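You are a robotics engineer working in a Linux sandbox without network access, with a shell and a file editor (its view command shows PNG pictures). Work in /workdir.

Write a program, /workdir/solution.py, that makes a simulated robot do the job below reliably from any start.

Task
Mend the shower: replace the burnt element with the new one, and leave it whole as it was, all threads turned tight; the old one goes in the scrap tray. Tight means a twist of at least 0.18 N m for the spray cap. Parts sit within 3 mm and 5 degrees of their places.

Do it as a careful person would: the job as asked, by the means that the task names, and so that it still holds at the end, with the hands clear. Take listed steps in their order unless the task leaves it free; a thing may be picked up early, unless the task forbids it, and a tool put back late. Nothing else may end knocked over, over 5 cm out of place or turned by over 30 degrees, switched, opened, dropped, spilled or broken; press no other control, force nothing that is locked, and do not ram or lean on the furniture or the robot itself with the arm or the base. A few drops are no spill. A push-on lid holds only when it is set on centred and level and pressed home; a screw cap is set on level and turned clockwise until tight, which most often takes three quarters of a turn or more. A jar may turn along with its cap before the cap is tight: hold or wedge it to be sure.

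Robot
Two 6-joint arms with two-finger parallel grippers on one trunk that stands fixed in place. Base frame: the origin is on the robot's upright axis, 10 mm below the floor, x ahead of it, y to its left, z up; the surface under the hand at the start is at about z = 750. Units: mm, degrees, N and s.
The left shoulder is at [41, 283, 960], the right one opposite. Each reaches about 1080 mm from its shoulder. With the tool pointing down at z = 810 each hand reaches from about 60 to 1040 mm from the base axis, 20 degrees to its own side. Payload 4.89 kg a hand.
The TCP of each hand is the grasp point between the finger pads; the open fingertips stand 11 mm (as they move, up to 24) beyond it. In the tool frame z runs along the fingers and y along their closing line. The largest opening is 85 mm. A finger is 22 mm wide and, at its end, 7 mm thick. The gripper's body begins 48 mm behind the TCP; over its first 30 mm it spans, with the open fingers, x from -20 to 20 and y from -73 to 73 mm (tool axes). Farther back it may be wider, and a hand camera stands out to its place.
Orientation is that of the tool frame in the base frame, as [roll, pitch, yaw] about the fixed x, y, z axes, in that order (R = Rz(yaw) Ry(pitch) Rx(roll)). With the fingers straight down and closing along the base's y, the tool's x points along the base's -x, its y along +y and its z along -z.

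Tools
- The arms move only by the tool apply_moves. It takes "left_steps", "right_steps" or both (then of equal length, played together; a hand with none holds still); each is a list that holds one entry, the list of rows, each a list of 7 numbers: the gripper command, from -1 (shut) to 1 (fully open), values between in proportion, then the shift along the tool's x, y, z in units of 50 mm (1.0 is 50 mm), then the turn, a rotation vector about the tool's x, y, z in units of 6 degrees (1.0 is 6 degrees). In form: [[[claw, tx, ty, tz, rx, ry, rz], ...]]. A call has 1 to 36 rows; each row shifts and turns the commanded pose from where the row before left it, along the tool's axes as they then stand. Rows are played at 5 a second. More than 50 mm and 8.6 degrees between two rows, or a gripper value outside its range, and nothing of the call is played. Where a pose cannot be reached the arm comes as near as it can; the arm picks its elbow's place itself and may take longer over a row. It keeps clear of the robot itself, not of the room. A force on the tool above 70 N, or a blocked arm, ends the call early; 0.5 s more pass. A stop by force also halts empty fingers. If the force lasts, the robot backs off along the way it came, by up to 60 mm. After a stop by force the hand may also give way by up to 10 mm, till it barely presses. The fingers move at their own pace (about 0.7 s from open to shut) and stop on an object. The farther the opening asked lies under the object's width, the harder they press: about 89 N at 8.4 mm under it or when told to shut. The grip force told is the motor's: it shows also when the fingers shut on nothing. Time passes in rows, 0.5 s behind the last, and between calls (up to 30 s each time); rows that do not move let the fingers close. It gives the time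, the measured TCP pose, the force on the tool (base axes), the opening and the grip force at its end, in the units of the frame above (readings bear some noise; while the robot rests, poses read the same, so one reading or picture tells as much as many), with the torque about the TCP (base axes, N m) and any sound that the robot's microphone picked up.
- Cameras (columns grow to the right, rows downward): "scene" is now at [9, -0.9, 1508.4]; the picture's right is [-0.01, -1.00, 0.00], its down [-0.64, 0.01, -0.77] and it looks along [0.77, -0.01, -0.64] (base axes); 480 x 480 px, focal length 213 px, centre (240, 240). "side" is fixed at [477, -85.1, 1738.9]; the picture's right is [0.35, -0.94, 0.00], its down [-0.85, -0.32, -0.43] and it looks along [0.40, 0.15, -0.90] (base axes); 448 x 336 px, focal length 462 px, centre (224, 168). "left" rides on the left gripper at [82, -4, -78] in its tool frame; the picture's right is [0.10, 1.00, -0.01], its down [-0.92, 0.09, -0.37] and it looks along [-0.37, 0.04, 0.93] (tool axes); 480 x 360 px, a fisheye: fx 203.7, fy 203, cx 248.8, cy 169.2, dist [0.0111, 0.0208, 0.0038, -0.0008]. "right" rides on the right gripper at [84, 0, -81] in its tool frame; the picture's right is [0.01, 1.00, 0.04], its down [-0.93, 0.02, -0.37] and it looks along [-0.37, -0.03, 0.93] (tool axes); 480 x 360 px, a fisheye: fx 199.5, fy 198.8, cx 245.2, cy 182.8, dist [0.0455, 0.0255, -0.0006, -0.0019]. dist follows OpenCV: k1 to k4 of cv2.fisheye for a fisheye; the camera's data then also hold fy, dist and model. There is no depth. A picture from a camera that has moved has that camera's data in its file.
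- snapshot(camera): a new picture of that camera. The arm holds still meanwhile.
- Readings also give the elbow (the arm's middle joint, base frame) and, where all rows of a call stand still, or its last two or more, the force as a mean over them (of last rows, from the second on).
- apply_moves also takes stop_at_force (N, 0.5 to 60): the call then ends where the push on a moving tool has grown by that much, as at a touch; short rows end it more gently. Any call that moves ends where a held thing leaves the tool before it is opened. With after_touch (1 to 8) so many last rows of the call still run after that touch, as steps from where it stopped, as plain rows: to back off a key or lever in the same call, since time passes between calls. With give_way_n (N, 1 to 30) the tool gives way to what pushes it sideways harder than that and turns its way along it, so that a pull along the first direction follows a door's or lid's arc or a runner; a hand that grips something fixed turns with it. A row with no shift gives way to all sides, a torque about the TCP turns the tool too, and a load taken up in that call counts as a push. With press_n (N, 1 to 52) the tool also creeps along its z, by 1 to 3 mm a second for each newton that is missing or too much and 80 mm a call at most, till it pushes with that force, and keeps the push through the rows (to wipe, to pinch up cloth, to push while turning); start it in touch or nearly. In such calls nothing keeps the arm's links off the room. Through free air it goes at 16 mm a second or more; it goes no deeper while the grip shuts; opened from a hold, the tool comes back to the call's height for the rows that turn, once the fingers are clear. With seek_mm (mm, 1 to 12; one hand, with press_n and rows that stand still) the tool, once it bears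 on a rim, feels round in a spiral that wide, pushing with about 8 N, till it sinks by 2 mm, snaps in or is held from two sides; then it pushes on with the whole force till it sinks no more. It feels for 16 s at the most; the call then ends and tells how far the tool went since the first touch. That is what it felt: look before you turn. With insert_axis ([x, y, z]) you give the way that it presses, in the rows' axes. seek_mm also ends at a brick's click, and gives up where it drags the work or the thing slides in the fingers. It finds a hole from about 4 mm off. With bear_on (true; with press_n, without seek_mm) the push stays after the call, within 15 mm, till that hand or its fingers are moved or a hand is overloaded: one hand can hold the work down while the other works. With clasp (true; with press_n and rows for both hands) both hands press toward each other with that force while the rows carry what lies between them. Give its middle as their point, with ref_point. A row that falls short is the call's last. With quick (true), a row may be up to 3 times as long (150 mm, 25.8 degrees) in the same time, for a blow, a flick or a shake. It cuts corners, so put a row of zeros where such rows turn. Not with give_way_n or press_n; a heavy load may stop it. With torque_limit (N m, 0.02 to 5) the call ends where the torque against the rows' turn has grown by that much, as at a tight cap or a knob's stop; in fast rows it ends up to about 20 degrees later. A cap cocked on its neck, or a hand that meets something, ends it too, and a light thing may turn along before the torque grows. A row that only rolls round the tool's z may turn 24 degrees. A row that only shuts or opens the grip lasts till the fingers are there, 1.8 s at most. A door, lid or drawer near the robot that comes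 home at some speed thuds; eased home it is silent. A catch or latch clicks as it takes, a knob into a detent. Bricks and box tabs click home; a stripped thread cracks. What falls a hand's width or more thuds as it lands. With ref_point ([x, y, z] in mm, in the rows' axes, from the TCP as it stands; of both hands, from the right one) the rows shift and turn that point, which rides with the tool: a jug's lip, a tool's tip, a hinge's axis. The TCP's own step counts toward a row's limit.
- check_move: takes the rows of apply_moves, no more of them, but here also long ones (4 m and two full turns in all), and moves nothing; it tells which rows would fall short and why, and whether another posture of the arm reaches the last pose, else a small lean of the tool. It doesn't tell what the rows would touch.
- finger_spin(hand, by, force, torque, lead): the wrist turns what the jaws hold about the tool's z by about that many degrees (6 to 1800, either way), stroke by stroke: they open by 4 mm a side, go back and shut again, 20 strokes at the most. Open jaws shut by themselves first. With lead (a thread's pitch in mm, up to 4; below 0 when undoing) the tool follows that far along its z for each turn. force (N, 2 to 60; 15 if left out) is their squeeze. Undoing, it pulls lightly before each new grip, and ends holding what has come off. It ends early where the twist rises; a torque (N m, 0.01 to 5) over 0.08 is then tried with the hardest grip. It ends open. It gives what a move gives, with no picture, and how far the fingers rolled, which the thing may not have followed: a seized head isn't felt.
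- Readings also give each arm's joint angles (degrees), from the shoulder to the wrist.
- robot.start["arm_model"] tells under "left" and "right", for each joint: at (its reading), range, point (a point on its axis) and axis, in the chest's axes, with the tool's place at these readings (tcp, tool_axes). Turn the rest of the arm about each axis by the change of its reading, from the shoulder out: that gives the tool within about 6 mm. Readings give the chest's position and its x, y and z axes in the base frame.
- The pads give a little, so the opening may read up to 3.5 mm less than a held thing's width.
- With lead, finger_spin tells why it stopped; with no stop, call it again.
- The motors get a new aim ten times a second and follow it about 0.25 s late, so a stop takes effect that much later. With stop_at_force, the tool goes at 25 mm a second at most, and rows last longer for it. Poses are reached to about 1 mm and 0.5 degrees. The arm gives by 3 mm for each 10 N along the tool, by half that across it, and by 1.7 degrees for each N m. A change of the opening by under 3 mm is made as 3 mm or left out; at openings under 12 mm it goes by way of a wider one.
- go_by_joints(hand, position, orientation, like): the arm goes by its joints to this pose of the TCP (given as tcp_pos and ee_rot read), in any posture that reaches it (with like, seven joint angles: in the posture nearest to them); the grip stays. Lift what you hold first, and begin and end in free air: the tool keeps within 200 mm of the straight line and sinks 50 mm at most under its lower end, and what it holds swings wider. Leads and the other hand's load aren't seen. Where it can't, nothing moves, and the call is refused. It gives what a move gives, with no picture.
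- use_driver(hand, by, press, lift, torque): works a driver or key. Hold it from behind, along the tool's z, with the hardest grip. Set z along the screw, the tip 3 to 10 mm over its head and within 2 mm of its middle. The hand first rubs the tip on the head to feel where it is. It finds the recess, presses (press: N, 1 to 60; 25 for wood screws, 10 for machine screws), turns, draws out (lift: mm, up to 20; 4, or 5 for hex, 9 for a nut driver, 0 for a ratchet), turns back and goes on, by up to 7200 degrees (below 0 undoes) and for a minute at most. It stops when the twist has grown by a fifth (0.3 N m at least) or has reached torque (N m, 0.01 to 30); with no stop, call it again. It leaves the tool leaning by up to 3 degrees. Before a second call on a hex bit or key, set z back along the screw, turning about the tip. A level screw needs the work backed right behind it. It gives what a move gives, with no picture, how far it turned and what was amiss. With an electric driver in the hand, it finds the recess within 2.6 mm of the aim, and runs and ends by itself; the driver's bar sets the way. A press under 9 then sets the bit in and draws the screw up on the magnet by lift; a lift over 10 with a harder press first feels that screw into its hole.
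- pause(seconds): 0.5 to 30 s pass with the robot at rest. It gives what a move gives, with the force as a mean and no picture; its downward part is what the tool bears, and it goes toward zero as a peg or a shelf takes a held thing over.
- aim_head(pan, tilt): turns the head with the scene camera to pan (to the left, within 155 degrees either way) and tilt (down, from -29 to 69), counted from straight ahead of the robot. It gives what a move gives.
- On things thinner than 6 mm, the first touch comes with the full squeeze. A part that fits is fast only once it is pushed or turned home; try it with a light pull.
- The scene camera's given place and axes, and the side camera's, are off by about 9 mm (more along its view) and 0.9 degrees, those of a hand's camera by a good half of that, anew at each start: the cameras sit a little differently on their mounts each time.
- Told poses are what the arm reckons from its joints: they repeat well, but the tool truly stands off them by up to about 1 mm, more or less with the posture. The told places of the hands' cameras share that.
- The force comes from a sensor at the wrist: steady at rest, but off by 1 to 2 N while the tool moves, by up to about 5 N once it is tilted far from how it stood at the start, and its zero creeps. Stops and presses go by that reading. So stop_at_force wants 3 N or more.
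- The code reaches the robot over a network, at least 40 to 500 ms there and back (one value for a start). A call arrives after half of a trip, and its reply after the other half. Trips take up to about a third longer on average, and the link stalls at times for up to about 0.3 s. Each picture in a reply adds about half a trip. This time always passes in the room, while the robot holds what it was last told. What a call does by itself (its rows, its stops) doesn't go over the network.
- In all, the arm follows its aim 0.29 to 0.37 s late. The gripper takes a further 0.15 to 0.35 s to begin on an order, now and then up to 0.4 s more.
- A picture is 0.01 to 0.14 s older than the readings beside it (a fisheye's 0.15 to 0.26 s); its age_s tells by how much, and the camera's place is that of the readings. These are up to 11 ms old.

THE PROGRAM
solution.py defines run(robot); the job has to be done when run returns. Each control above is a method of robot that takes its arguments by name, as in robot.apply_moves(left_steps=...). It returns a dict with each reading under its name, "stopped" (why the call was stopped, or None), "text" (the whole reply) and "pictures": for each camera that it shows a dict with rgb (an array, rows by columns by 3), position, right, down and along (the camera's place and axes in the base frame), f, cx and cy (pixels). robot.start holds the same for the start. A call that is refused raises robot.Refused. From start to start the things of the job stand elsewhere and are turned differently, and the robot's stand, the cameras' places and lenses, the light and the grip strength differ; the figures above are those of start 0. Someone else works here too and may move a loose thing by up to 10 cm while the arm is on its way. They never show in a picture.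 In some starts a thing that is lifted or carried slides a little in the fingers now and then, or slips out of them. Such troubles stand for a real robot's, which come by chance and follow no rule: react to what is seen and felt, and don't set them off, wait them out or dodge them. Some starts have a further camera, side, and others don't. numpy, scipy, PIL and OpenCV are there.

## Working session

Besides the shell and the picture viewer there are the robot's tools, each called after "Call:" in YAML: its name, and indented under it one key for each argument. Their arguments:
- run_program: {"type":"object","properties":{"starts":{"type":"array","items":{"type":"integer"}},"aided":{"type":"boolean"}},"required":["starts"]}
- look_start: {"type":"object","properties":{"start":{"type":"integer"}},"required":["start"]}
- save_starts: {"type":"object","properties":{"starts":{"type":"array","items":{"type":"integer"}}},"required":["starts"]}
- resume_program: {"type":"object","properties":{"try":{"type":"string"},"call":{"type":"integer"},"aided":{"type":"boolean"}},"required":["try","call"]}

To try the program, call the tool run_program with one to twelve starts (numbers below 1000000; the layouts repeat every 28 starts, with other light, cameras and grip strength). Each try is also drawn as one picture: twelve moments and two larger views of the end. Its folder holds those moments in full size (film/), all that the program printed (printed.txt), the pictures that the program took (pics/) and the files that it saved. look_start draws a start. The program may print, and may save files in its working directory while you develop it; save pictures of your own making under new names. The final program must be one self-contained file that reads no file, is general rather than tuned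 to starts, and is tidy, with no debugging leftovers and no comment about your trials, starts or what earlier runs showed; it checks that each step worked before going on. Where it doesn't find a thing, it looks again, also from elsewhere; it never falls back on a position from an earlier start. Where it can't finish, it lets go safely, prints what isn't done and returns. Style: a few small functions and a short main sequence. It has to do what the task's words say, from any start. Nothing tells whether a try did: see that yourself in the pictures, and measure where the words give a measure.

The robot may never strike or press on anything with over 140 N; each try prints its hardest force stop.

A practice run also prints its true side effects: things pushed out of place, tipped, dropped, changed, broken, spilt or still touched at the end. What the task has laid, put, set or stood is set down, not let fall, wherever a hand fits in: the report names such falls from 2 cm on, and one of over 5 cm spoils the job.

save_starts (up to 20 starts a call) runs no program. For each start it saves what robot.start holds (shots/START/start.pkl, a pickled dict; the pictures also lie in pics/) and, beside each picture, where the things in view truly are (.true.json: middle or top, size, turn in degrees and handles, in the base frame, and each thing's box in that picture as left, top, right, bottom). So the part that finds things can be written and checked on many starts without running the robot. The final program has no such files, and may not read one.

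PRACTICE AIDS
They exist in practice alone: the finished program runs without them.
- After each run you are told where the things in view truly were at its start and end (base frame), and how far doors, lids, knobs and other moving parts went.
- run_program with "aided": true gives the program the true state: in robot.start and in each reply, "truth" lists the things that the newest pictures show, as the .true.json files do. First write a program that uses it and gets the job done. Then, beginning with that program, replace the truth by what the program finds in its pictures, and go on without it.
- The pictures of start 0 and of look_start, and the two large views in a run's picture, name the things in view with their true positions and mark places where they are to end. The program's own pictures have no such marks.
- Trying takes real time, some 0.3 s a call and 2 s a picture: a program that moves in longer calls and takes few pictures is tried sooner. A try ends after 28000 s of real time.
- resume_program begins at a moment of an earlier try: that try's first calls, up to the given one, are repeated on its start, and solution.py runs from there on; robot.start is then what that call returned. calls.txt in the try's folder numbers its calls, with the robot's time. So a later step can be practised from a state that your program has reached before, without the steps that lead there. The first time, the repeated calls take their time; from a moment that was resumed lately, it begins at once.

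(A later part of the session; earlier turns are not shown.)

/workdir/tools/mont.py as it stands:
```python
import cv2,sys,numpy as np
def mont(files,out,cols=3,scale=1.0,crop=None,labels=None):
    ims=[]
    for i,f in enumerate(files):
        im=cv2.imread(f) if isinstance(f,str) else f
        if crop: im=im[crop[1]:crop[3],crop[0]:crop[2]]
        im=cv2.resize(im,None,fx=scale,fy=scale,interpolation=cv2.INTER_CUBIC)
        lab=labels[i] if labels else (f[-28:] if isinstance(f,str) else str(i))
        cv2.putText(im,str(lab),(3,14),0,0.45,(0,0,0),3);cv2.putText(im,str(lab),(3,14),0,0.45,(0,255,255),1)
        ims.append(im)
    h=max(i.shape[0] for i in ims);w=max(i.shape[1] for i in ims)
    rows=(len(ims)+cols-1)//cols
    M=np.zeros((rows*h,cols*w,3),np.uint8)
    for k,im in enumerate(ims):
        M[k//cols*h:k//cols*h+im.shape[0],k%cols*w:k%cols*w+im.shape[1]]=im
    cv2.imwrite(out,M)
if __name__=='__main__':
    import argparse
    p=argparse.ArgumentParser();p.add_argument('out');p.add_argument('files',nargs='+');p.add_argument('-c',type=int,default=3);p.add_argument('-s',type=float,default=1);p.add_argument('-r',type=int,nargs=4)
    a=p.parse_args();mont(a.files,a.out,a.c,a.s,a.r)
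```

```bash
cd /workdir && cat src/g_job.py tools/debug_tail.py tools/dev.py tools/build.sh exp/c11.py; ls runs exp
```

```text
# ---------------------------------------------------------------- the steps of the job

PITCH = 2.7
TIGHT = .45


def survey_table(bench):
    """find the shower, the tray and the new element"""
    views = survey(bench)
    for k, hand in enumerate(bench.hands):
        hand.white[:] = np.median([on_table(view, view.rgb) for view in views[k::2]], axis=0)
    views += [View(bench.robot.start['pictures'][hand.name], hand.mount, hand.white) for hand in bench.hands]
    points = calibrate(views, bench.mounts)
    bench.views, bench.table = views, table_height(views)
    bench.relief = relief = Relief(views, points, bench.table)
    centre = np.array([800, 0, bench.table])
    is_board, board, along = spot_oblong(views, centre + 12 * Z, 700, 31, (112, 68), relief.within)
    is_tray, bench.tray, tray_along = spot_oblong(views, centre + 25 * Z, 700, 3, (75, 54), relief.within)
    if is_board < .25 or is_tray < .4:
        raise Trouble('the shower or the tray was not seen')
    bench.seat = down(at_height(board + 36 * along, bench.table + 135))
    relief.settle(bench.tray, tray_along, (110, 88), 35)
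    relief.settle(board + 22 * along, along, (160, 92), 25)
    relief.settle(board - 40 * along, along, (80, 30), 70)
    relief.settle(board + 36 * along, along, (52, 52), 85)
    bench.worker = bench.nearer(origin(bench.seat))


def measure_shower(bench):
    """measure the shower"""
    hand = bench.worker
    bench.other(hand).rest()
    match, top, size = spot_holes(hand.look_at(origin(bench.seat)), bench.seat, 50, np.arange(.88, 1.13, .04))
    if match < MATCH:
        raise Trouble('the spray cap was not seen')
    bench.yaws = free_yaws(hand, origin(top))
    views, tops = [], []
    for yaw in np.mean(bench.yaws) + min(np.ptp(bench.yaws) / 2, 90) * np.array([1, 0, -1]):
        hand.travel(down(origin(top) + 40 * Z, yaw))
        views.append(hand.look())
        tops.append(origin(spot_holes(views[-1], top, 20, size + np.array([-.03, 0, .03]))[1]))
    calibrate(bench.views + views, bench.mounts)
    bench.table = table_height(bench.views, bench.table)
    _, top, size = spot_holes(views[1], down(nearest_to_rays(views, tops)), 6, np.arange(.86, 1.15, .02))
    top, size = fit_holes(views, top, size, [.5, .5, .8, 0, 0, 2, .01])
    bench.seat = down(origin(top))
    bench.parts = bench.cap, bench.cup, bench.burnt, bench.new = [kind(size) for kind in (Cap, Cup, BurntElement, Element)]
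    bench.cap.pose = bench.seat
    bench.new.pose = bench.new.find(bench.views, np.array([750, 0, bench.table]), 680, bench.relief.within)[1]


def free_yaws(hand, top):
    """The widest range of yaw, up to 240 degrees, through which a hand on the cap has room to turn."""
    yaws = np.arange(-200, 201, 10)
    room = np.min([hand.room(np.array([down(top + h * Z, yaw) for yaw in yaws]), False) for h in (-20, 40)], axis=0)
    spans = [(a, b) for a in range(len(yaws)) for b in range(a + 6, min(a + 25, len(yaws)))]
    a, b = max(spans, key=lambda s: s[1] - s[0] + min(room[s[0]:s[1] + 1].min(), 12) - abs(sum(s) - 40) / 20)
    return yaws[a], yaws[b]


def twist(hand, yaw, **options):
    """Turns the cap about its axis to a yaw of the hand, following the thread."""
    start = wrap(heading(-hand.pose[:3, 0]) - np.mean(hand.bench.yaws)) + np.mean(hand.bench.yaws)
    place = at_height(origin(hand.bench.seat), hand.pose[2, 3])
    yaws = np.linspace(start, yaw, int(abs(yaw - start) / 7.5) + 2)[1:]
    return hand.play([down(place + PITCH * (y - start) / 360 * Z, y) for y in yaws], rest=1, **options)


def reach_in(hand, part, yaw):
    """Takes hold of a part that sits in the shower."""
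    grip = down(origin(part.pose) - part.depth * Z, yaw)
    hand.opening = min(part.width + 28, OPEN)
    hand.travel(down(origin(part.pose) + 35 * Z, yaw))
    if hand.feel(grip):
        hand.move(down(origin(part.pose) + 35 * Z, yaw))
        raise Trouble(f'the fingers did not get down beside the {part.name}')
    hand.move(grip)
    hand.grasp(part)
    hand.hold = in_jaws(hand.hold, part)


def regrip(hand, part, yaw):
    grip = down(at_height(origin(hand.bench.seat), part.pose[2, 3] - part.depth), yaw)
    hand.release(part)
    hand.move(grip)
    part.pose = grip @ pose(-part.depth * Z)
    hand.grasp(part)


def remove_cap(bench):
    """unscrew the spray cap"""
    hand, cap, (first, last) = bench.worker, bench.cap, bench.yaws
    reach_in(hand, cap, first)
    for turned in np.arange(1, 1800 / (last - first)) * (last - first):
        twist(hand, last)
        rest = hand.pose
        if turned > 300 and not hand.feel(pose(8 * Z) @ rest, 6, 1):
            break
        hand.move(rest)
        regrip(hand, cap, first)
    else:
        raise Trouble('the spray cap did not come loose')
    hand.feel(down(origin(bench.seat) + (cap.length + 2 - cap.depth) * Z, last), 10)
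    inspect(hand)
    park(hand)


def remove_cup(bench):
    """lift the heating cup off"""
    hand, cup, yaw = bench.worker, bench.cup, np.mean(bench.yaws)
    cup.pose = bench.seat @ pose(7 * cup.size * Z)
    hand.opening = OPEN
    hand.travel(down(origin(cup.pose) + 35 * Z, yaw))
    match, cup.pose = cup.fit([hand.look()], cup.pose, (0, 0, 2, 0, 0, 0))
    if match < MATCH:
        raise Trouble('the heating cup was not seen')
    bench.cup_seat = cup.pose
    reach_in(hand, cup, yaw)
    inspect(hand)
    if hand.feel(pose((cup.length + 3) * Z) @ hand.pose, 25):
        raise Trouble('the heating cup is stuck')
    inspect(hand)
    park(hand)


def pull_burnt(bench):
    """pull the burnt element out"""
    hand, burnt = bench.worker, bench.burnt
    burnt.pose = bench.cup_seat @ pose(7 * burnt.size * Z)
    reach_in(hand, burnt, np.mean(bench.yaws))
    if hand.feel(pose(35 * Z) @ hand.pose, 60, 3):
        raise Trouble('the burnt element is stuck')
    hand.look()


def tray_poses(hand):
    """A pose in which a hand lays its load in the tray, as flat as it can; or None."""
    bench, part = hand.bench, hand.load
    floor = at_height(bench.tray, bench.table + 4)
    if abs(axis(hand.hold)[2]) < .7:
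        options = [(0, part.lying(floor + part.radius * Z, way)) for way in range(0, 360, 20)]
    else:
        options = [((55 - lean) / 5, leant(down(floor + 22 * level(way) + 5 * Z, way + roll), lean, way) @ pose(-part.length * Z))
                   for lean in (55, 45, 35, 25) for way in range(0, 360, 15) for roll in (180, 150, -150)]
    return hand.easiest([(cost, T @ inv(hand.hold)) for cost, T in options], 50)


def scrap_burnt(bench):
    """lay the burnt element in the scrap tray"""
    hand = bench.holder(bench.burnt)
    if tray_poses(hand) is None:
        hand_over(hand, bench.other(hand))
        hand.rest()
        hand = bench.other(hand)
    for _ in range(3):
        was = bench.tray
        match, bench.tray, _ = spot_oblong([hand.look_at(was + 30 * Z)], was, 260, 3, (75, 54), bench.relief.within)
        if norm(bench.tray - was) < 20:
            break
    set_down(hand, tray_poses(hand))
    hand.look_at(bench.tray)


def measure_socket(bench):
    """find the socket's holes"""
    hand, size, views = bench.worker, bench.new.size, []
    bench.other(hand).rest()
    hand.opening = OPEN
    floor = bench.cup_seat @ pose(56 * size * Z)
    for yaw in np.mean(bench.yaws) + min(np.ptp(bench.yaws) / 2, 90) * np.array([1, 0, -1]):
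        hand.travel(down(origin(floor) + 55 * Z, yaw))
        views.append(hand.look())
    match, bench.socket = fit_socket(views, floor, size)


def fetch(bench, part):
    """Brings a part from the table into the working hand, held by its top."""
    worker, helper = bench.worker, bench.other(bench.worker)
    locate(bench, part)
    if top_grips(worker, part) is not None:
        helper.rest()
        return pick(worker, part, top_grips, 36)
    if side_grips(helper, part) is None:
        hand = bench.nearer(part.middle)
        pass_over_table(hand, part)
        locate(bench, part, helper)
    worker.rest()
    pick(helper, part, side_grips, 14)
    hand_over(helper, worker)


def seat_pose(hand, seat, rolls):
    """The pose that brings the load to its seat, at the roll that leaves the hand the most room."""
    home = down(origin(seat), np.mean(hand.bench.yaws))
    poses = [seat @ turn(roll * Z) @ inv(hand.hold) for roll in rolls]
    room = np.min([hand.room(pose(h * Z) @ np.array(poses), False) for h in (0, 50)], axis=0)
    return poses[np.argmax(np.minimum(room, 15) - [norm(turn_between(home, T)) / 60 for T in poses])]


def fit_element(bench):
    """plug the new element in"""
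    hand, new = bench.worker, bench.new
    fetch(bench, new)
    hand.hold = measure_pins(hand)
    goal = seat_pose(hand, bench.socket @ pose(-new.pieces[-1, 1] * Z), (0, 180))
    hand.travel(pose(35 * Z) @ goal)
    hand.look()
    hand.move(pose(18 * Z) @ goal)
    hand.feel(pose(-3 * Z) @ goal, 4, 1)
    hand.play(rest=10, press_n=10, seek_mm=4)
    for push in (30, 52):
        hand.play(rest=10, press_n=push)
        if 'snap' in hand.heard:
            break
    seated = hand.pose
    if not hand.feel(pose(30 * Z) @ seated, 3, 1):
        pass
    hand.release(new)
    hand.move(pose(35 * Z) @ goal)
    hand.look()


def fit_cup(bench):
    """put the heating cup back"""
    hand, cup = bench.worker, bench.cup
    fetch(bench, cup)
    goal = seat_pose(hand, bench.cup_seat, range(0, 360, 10))
    hand.travel(pose((cup.length + 3) * Z) @ goal)
    inspect(hand)
    hand.feel(pose(8 * Z) @ goal, 4) or hand.feel(pose(-6 * Z) @ goal, 4, 1.5)
    if hand.pose[2, 3] > goal[2, 3] + 3:
        hand.play(rest=10, press_n=8, seek_mm=4)
    hand.release(cup)
    hand.move(pose(50 * Z) @ goal)
    hand.look()


def fit_cap(bench):
    """screw the spray cap on"""
    hand, cap, (first, last) = bench.worker, bench.cap, bench.yaws
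    fetch(bench, cap)
    goal = down(origin(bench.seat), last) @ inv(hand.hold)
    hand.travel(pose((cap.length + 2) * Z) @ goal)
    inspect(hand)
    hand.feel(pose(18 * Z) @ goal, 4) or hand.feel(goal, 4, 1.5)
    for _ in np.arange(0, 1500, last - first):
        if twist(hand, first, press_n=5, torque_limit=.3):
            break
        regrip(hand, cap, last)
    else:
        raise Trouble('the spray cap did not get tight')
    regrip(hand, cap, np.mean(bench.yaws))
    slack = hand.torque[2]
    for _ in range(20):
        hand.play([hand.pose @ turn(.8 * Z)])
        if hand.torque[2] - slack > TIGHT:
            break
    hand.release(cap)
    hand.move(pose(50 * Z) @ hand.pose)
    hand.look()


def run(robot):
    bench = Bench(robot)
    for step in (survey_table, measure_shower, remove_cap, remove_cup, pull_burnt, scrap_burnt, measure_socket,
                 fit_element, fit_cup, fit_cap):
        step(bench)
    for hand in bench.hands:
        hand.rest()


# ======== development wrapper (not part of the final program)
import pickle, traceback, sys, time
np.set_printoptions(suppress=True, precision=1, linewidth=200)
_LOG = []
def _log(*a): _LOG.append(' '.join(str(x) for x in a))
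def _T(T): return 'None' if T is None else '%s ax%s' % (np.round(origin(T), 1), np.round(np.degrees(np.arcsin(np.clip(axis(T), -1, 1))), 1))
def _where():
    f = sys._getframe(2); o = []
    while f:
        n = f.f_code.co_name
        if f.f_globals is globals() and n[0] not in '_<' and n not in ('play', 'run', 'follow', 'look'): o.append(n)
        f = f.f_back
    return '/'.join(o[::-1])
class _Rec:
    def __init__(s, robot): s.r = robot; s.start = robot.start; s.Refused = robot.Refused; s.calls = []
    def __getattr__(s, name):
        def _call(**k):
            try: r = getattr(s.r, name)(**k)
            except s.Refused as e:
                s.calls.append((name, k, str(e))); _log('REFUSED', e); raise
            s.calls.append((name, k, r)); n = len(s.calls)
            if name == 'snapshot':
                t = r.get('truth') or []
                t = t.get('things', []) if isinstance(t, dict) else t
                _log(n, _where(), 'SNAP', k['camera'], '; '.join('%s %s y%s t%s' % (x['name'][:9], [int(c) for c in x['centre']], int(x['yaw']), x['tilt']) for x in t if any(w in x['name'] for w in ('element', 'cap', 'cup'))))
            else:
                h = 'left' if 'left_steps' in k or k.get('hand') == 'left' else 'right'
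                extra = [l for l in r['text'].split('\n') if not l.startswith(('left_', 'right_', 'chest', 'head ', 'time_s', 'left joints', 'right joints', 'hardest', 'stops so', 'stopped in'))]
                _log(n, 't%.0f' % r['time_s'], _where(), h[0].upper(), len(k.get(h + '_steps', [[]])[0]), {a: b for a, b in k.items() if 'steps' not in a} or '', np.array(r[h + '_tcp_pos']), np.array(r[h + '_ee_rot']),
                     'F', np.array(r[h + '_contact_force']), 'Tz', r[h + '_torque'][2], 'w', r[h + '_gripper_width'], 'g', r[h + '_grasp_force'], ('STOP ' + r['stopped'][11:150]) if r['stopped'] else '', extra or '')
            return r
        return _call
def _spy(owner, name, show):
    f = owner[name] if isinstance(owner, dict) else owner.__dict__[name]
    def _g(*a, **k):
        r = f(*a, **k); _log('   >', name, show(r, *a)); return r
    if isinstance(owner, dict): owner[name] = _g
    else: setattr(owner, name, _g)
for _c in (Part, Cap):
    for _n in ('fit', 'find'):
        if _n in _c.__dict__: _spy(_c, _n, lambda r, s, *a: '%s %.2f mid %s' % (s.name, r[0], _T(r[1] @ s.to_middle)))
_spy(globals(), 'inspect', lambda r, h, *a: '%s was %s' % (_T(r), _T(h.hold)) if not isinstance(r, (bool, np.bool_)) else '%s %s' % (r, _T(h.hold)))
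_spy(globals(), 'measure_pins', lambda r, h: '%s roll %.0f' % (_T(r), heading(r[:3, 0])))
_spy(globals(), 'fit_socket', lambda r, v, T, s: '%.3f %s hd %.0f guess %s' % (r[0], _T(r[1]), heading(r[1][:3, 0]), _T(T)))
for _n in ('free_yaws', 'meeting_place', 'table_height'): _spy(globals(), _n, lambda r, *a: r)
_spy(globals(), 'fit_holes', lambda r, v, *a: '%s size %.3f' % (_T(r[0]), r[1]))
_init = Trouble.__init__
def _tinit(s, *a): _init(s, *a); _log('TROUBLE', _where(), *a); print('trouble:', *a)
Trouble.__init__ = _tinit
_run = run
def run(robot):
    rec = _Rec(robot); t0 = time.time()
    try: _run(rec)
    except Exception:
        _log(traceback.format_exc()); print(traceback.format_exc()[-400:])
    if not getattr(robot, 'replay', False) is True:
        open('log.txt', 'w').write('\n'.join(_LOG) + '\n')
        pickle.dump((rec.start, rec.calls), open('calls.pkl', 'wb'))
    print('calls', len(rec.calls), 'real %.0f s cpu %.0f s' % (time.time() - t0, time.process_time()))
import pickle,glob,sys,os,time
sys.path.insert(0,'/workdir/tools')
from mont import mont
def load_src(g,upto='z'):
    for f in sorted(glob.glob('/workdir/src/*.py')):
        if os.path.basename(f)[0]<=upto: exec(compile(open(f).read(),f,'exec'),g)
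STARTS=[0,4,5,7,9,12,17,18,20,24,26,27]
def survey(s): return pickle.load(open(f'/workdir/runs/012_start{s}/data.pkl','rb'))
import numpy as np
np.set_printoptions(suppress=True,precision=2,linewidth=160)
def views_of(s,g,tags=None):
    data,T=survey(s); f=f'/workdir/v/mounts{s}.npy'
    M=np.load(f) if os.path.exists(f) else np.zeros((2,6)); V=[]; Wh=np.ones((2,3))
    for d in data:
        if d['cam'] in('left','right'):
            v=g['View'](d['pic'],M[int(d['cam']=='right')],Wh[int(d['cam']=='right')]); v.tag=d['tag']; v.cam=d['cam']; v.tool=(d['p'],d['R']); V.append(v)
    if not os.path.exists(f): g['calibrate'](V,M); np.save(f,M)
    for k,c in enumerate(('left','right')): Wh[k]=np.median([g['on_table'](v,v.rgb) for v in V if v.cam==c and v.tag=='survey'],0)
    return [v for v in V if tags is None or v.tag in tags],T,M
import json
def saved():
    for f in sorted(glob.glob('/workdir/shots/*/start.pkl'),key=lambda f:int(f.split('/')[-2])):
        s=int(f.split('/')[-2]); T={}
        for j in glob.glob(f'/workdir/shots/{s}/pics/*.true.json'):
            t=json.load(open(j)); t=t.get('things',t) if isinstance(t,dict) else t
            for x in t: T[x['name']]=x
        yield s,f,T
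class Done(BaseException): pass
class Replay:
    """Feeds recorded replies back to the program; stops after `upto` calls or when the calls differ."""
    class Refused(Exception): pass
    def __init__(s,run,upto=10**9):
        s.start,s.calls=pickle.load(open(glob.glob(f'/workdir/runs/{run}*/calls.pkl')[0] if '_' not in run else f'/workdir/runs/{run}/calls.pkl','rb')); s.n=0; s.upto=upto
    def __getattr__(s,name):
        def f(**k):
            if s.n>=min(s.upto,len(s.calls)) or s.calls[s.n][0]!=name: raise Done()
            s.n+=1; return s.calls[s.n-1][2]
        return f
def bench_of(run,g):
    """Bench after the measuring steps of a recorded run, view(n) for call n, truth(n), tool(n,hand)."""
    r=Replay(run); b=g['Bench'](r); f=f'/workdir/runs/{run}/cal.pkl'
    def view(n):
        (c,p),=r.calls[n-1][2]['pictures'].items(); h=b.hands[int(c=='right')]; v=g['View'](p,h.mount,h.white); v.cam=c; return v
    def truth(n):
        t=r.calls[n-1][2].get('truth') or []; t=t.get('things',[]) if isinstance(t,dict) else t
        return {x['name']:x for x in t}
    def tool(n,name):
        for m in range(n-1,-1,-1):
            if r.calls[m][0]!='snapshot':
                h=b.hands[int(name=='right')]; h.read(r.calls[m][2]); return h.pose
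    if os.path.exists(f): m,w,b.table,b.size,b.seat=pickle.load(open(f,'rb'))
    else:
        b.size=1
        try: g['survey_table'](b); g['measure_shower'](b); b.size=b.cap.size
        except (Done,g['Trouble']) as e: print('replay ended at',r.n,repr(e))
        m,w=b.mounts.copy(),[h.white.copy() for h in b.hands]; pickle.dump((m,w,b.table,b.size,b.seat),open(f,'wb'))
    b.mounts[:]=m
    for h,x in zip(b.hands,w): h.white[:]=x
    return b,view,truth,tool
def crop(g,v,p,half=50,k=3,img=None,outl=(),pts=()):
    import cv2
    im=v.rgb[:,:,::-1] if img is None else cv2.cvtColor(np.uint8(np.clip(img,0,1)*255),cv2.COLOR_GRAY2BGR)
    im=cv2.resize(np.ascontiguousarray(im),None,fx=k,fy=k,interpolation=cv2.INTER_CUBIC); P=lambda q:np.int32(np.rint(k*v.project(q)+(k-1)/2))
    for part,T in outl:
        for a,b,rr,_ in part.pieces: cv2.polylines(im,[cv2.convexHull(P(g['placed'](T,np.vstack([rr*g['CIRCLE']+a*g['Z'],rr*g['CIRCLE']+b*g['Z']]))))],True,(0,255,0))
    for q in pts: cv2.circle(im,tuple(map(int,P(q))),1,(255,0,255),-1)
    return cv2.getRectSubPix(im,(2*half*k,)*2,tuple(map(float,P(p))))
#!/bin/bash
cd /workdir; cat src/*.py > solution.py; [ "$1" = final ] || cat tools/debug_tail.py >> solution.py
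python3 -c "import solution" && python3 -m pyflakes solution.py 2>/dev/null; wc -l solution.py
import sys; sys.path.insert(0,'tools')
from dev import *
load_src(globals(),'d')
ims=[]
for s in STARTS:
    V,T,M=views_of(s,globals()); S=V[:14]; P=calibrate(V,M); z=table_height(S); r=Relief(S,P,z)
    within=lambda g:r.at(r.inland,g)>15
    c=at_height(T['spray cap']['centre'],T['spray cap']['foot_top_z'][1])
    qb,m,al=spot_oblong(S,np.array([800,0,z+12]),600,31,(112,68),within); sz=T['spray cap']['size'][0]/55
    qt,tm,tal=spot_oblong(S,np.array([800,0,z+25]),700,3,(75,54),within)
    print(s,'board',np.round([(c-m)@al/sz,(c-m)@np.cross(Z,al),heading(al)]),'%.2f'%qb,'tray',np.round(tm-T['scrap']['top'])[:2],'%.2f'%qt,wrap(heading(tal)-T['scrap']['yaw'],180).round(),end=' ')
    t0=time.time(); o=[]
    for i in (14,15,16):
        q,C,size=spot_holes(V[i],down(at_height(m+40*al,z+135)),60,np.arange(.88,1.13,.04)); o.append('%.2f %.0f'%(q,norm((origin(C)-c)[:2])))
    q0=spot_holes(V[16],down(c+[70,-70,0]),30,[1])[0]
    C,size=fit_holes(V[16:17],C,size,[1,1,0,0,0,2,.02])
    print(o,'%.2f'%q0,'%.1fs'%(time.time()-t0),end=' ')
    el=Part('e',sz,*ELEMENT); t0=time.time(); q,E=spot_lying(S,el,np.array([750,0,z+15]),620,within); e=np.array(T['new element']['centre'])
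    print('el %.2f'%q,np.round(origin(E@pose(el.length/2*Z))-e),'%.1fs'%(time.time()-t0),end=' ');t0=time.time()
    v=min(V,key=lambda v:norm(v.place-e)+1e3*(v.sample(v.lit,patch(e,30,10)).min()<1))
    F=[fit_outline([v],el,lying(el,at_height(origin(E@pose(el.length/2*Z)),z+12.3*sz),heading(axis(E))+f),[0,3,3,8,0,0]) for f in (0,180)]
    print('%.2f %.2f'%(F[0][1],F[1][1]),np.round(origin(F[0][0]@pose(el.length/2*Z))-e,1),'%.1fs'%(time.time()-t0))
    im=cv2.resize(v.rgb[:,:,::-1],None,fx=4,fy=4); w=cv2.resize(np.uint8(np.clip(v.warmth,0,1)*255),None,fx=4,fy=4); Tb=max(F,key=lambda f:f[1])[0]
    for a,b,rr,_ in el.pieces: cv2.polylines(im,[cv2.convexHull(np.int32(4*v.project(placed(Tb,np.vstack([rr*CIRCLE+a*Z,rr*CIRCLE+b*Z])))+2))],True,(0,255,0))
    u=tuple(4*v.project(e)); ims+=[cv2.getRectSubPix(im,(200,200),u),cv2.cvtColor(cv2.getRectSubPix(w,(200,200),u),cv2.COLOR_GRAY2BGR)]
mont(ims,'v/a.png',8,1,None,np.repeat(STARTS,2).tolist())
exp:
c1.py
c10.py
c11.py
c2.py
c3.py
c4.py
c5.py
c6.py
c7.py
c8.py
c9.py
d1.py
d2.py
e1.py
e2.py
e3.py
e4.py
e5.py
e6.py
e7.py
e8.py
e9.py
lib0.py

runs:
003_start3
004_start3
005_start3
006_start3
008_start3
009_start3
010_start3
011_start3
012_start0
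012_start12
012_start17
012_start18
012_start20
012_start24
012_start26
012_start27
012_start4
012_start5
012_start7
012_start9
015_start11
015_start2
```

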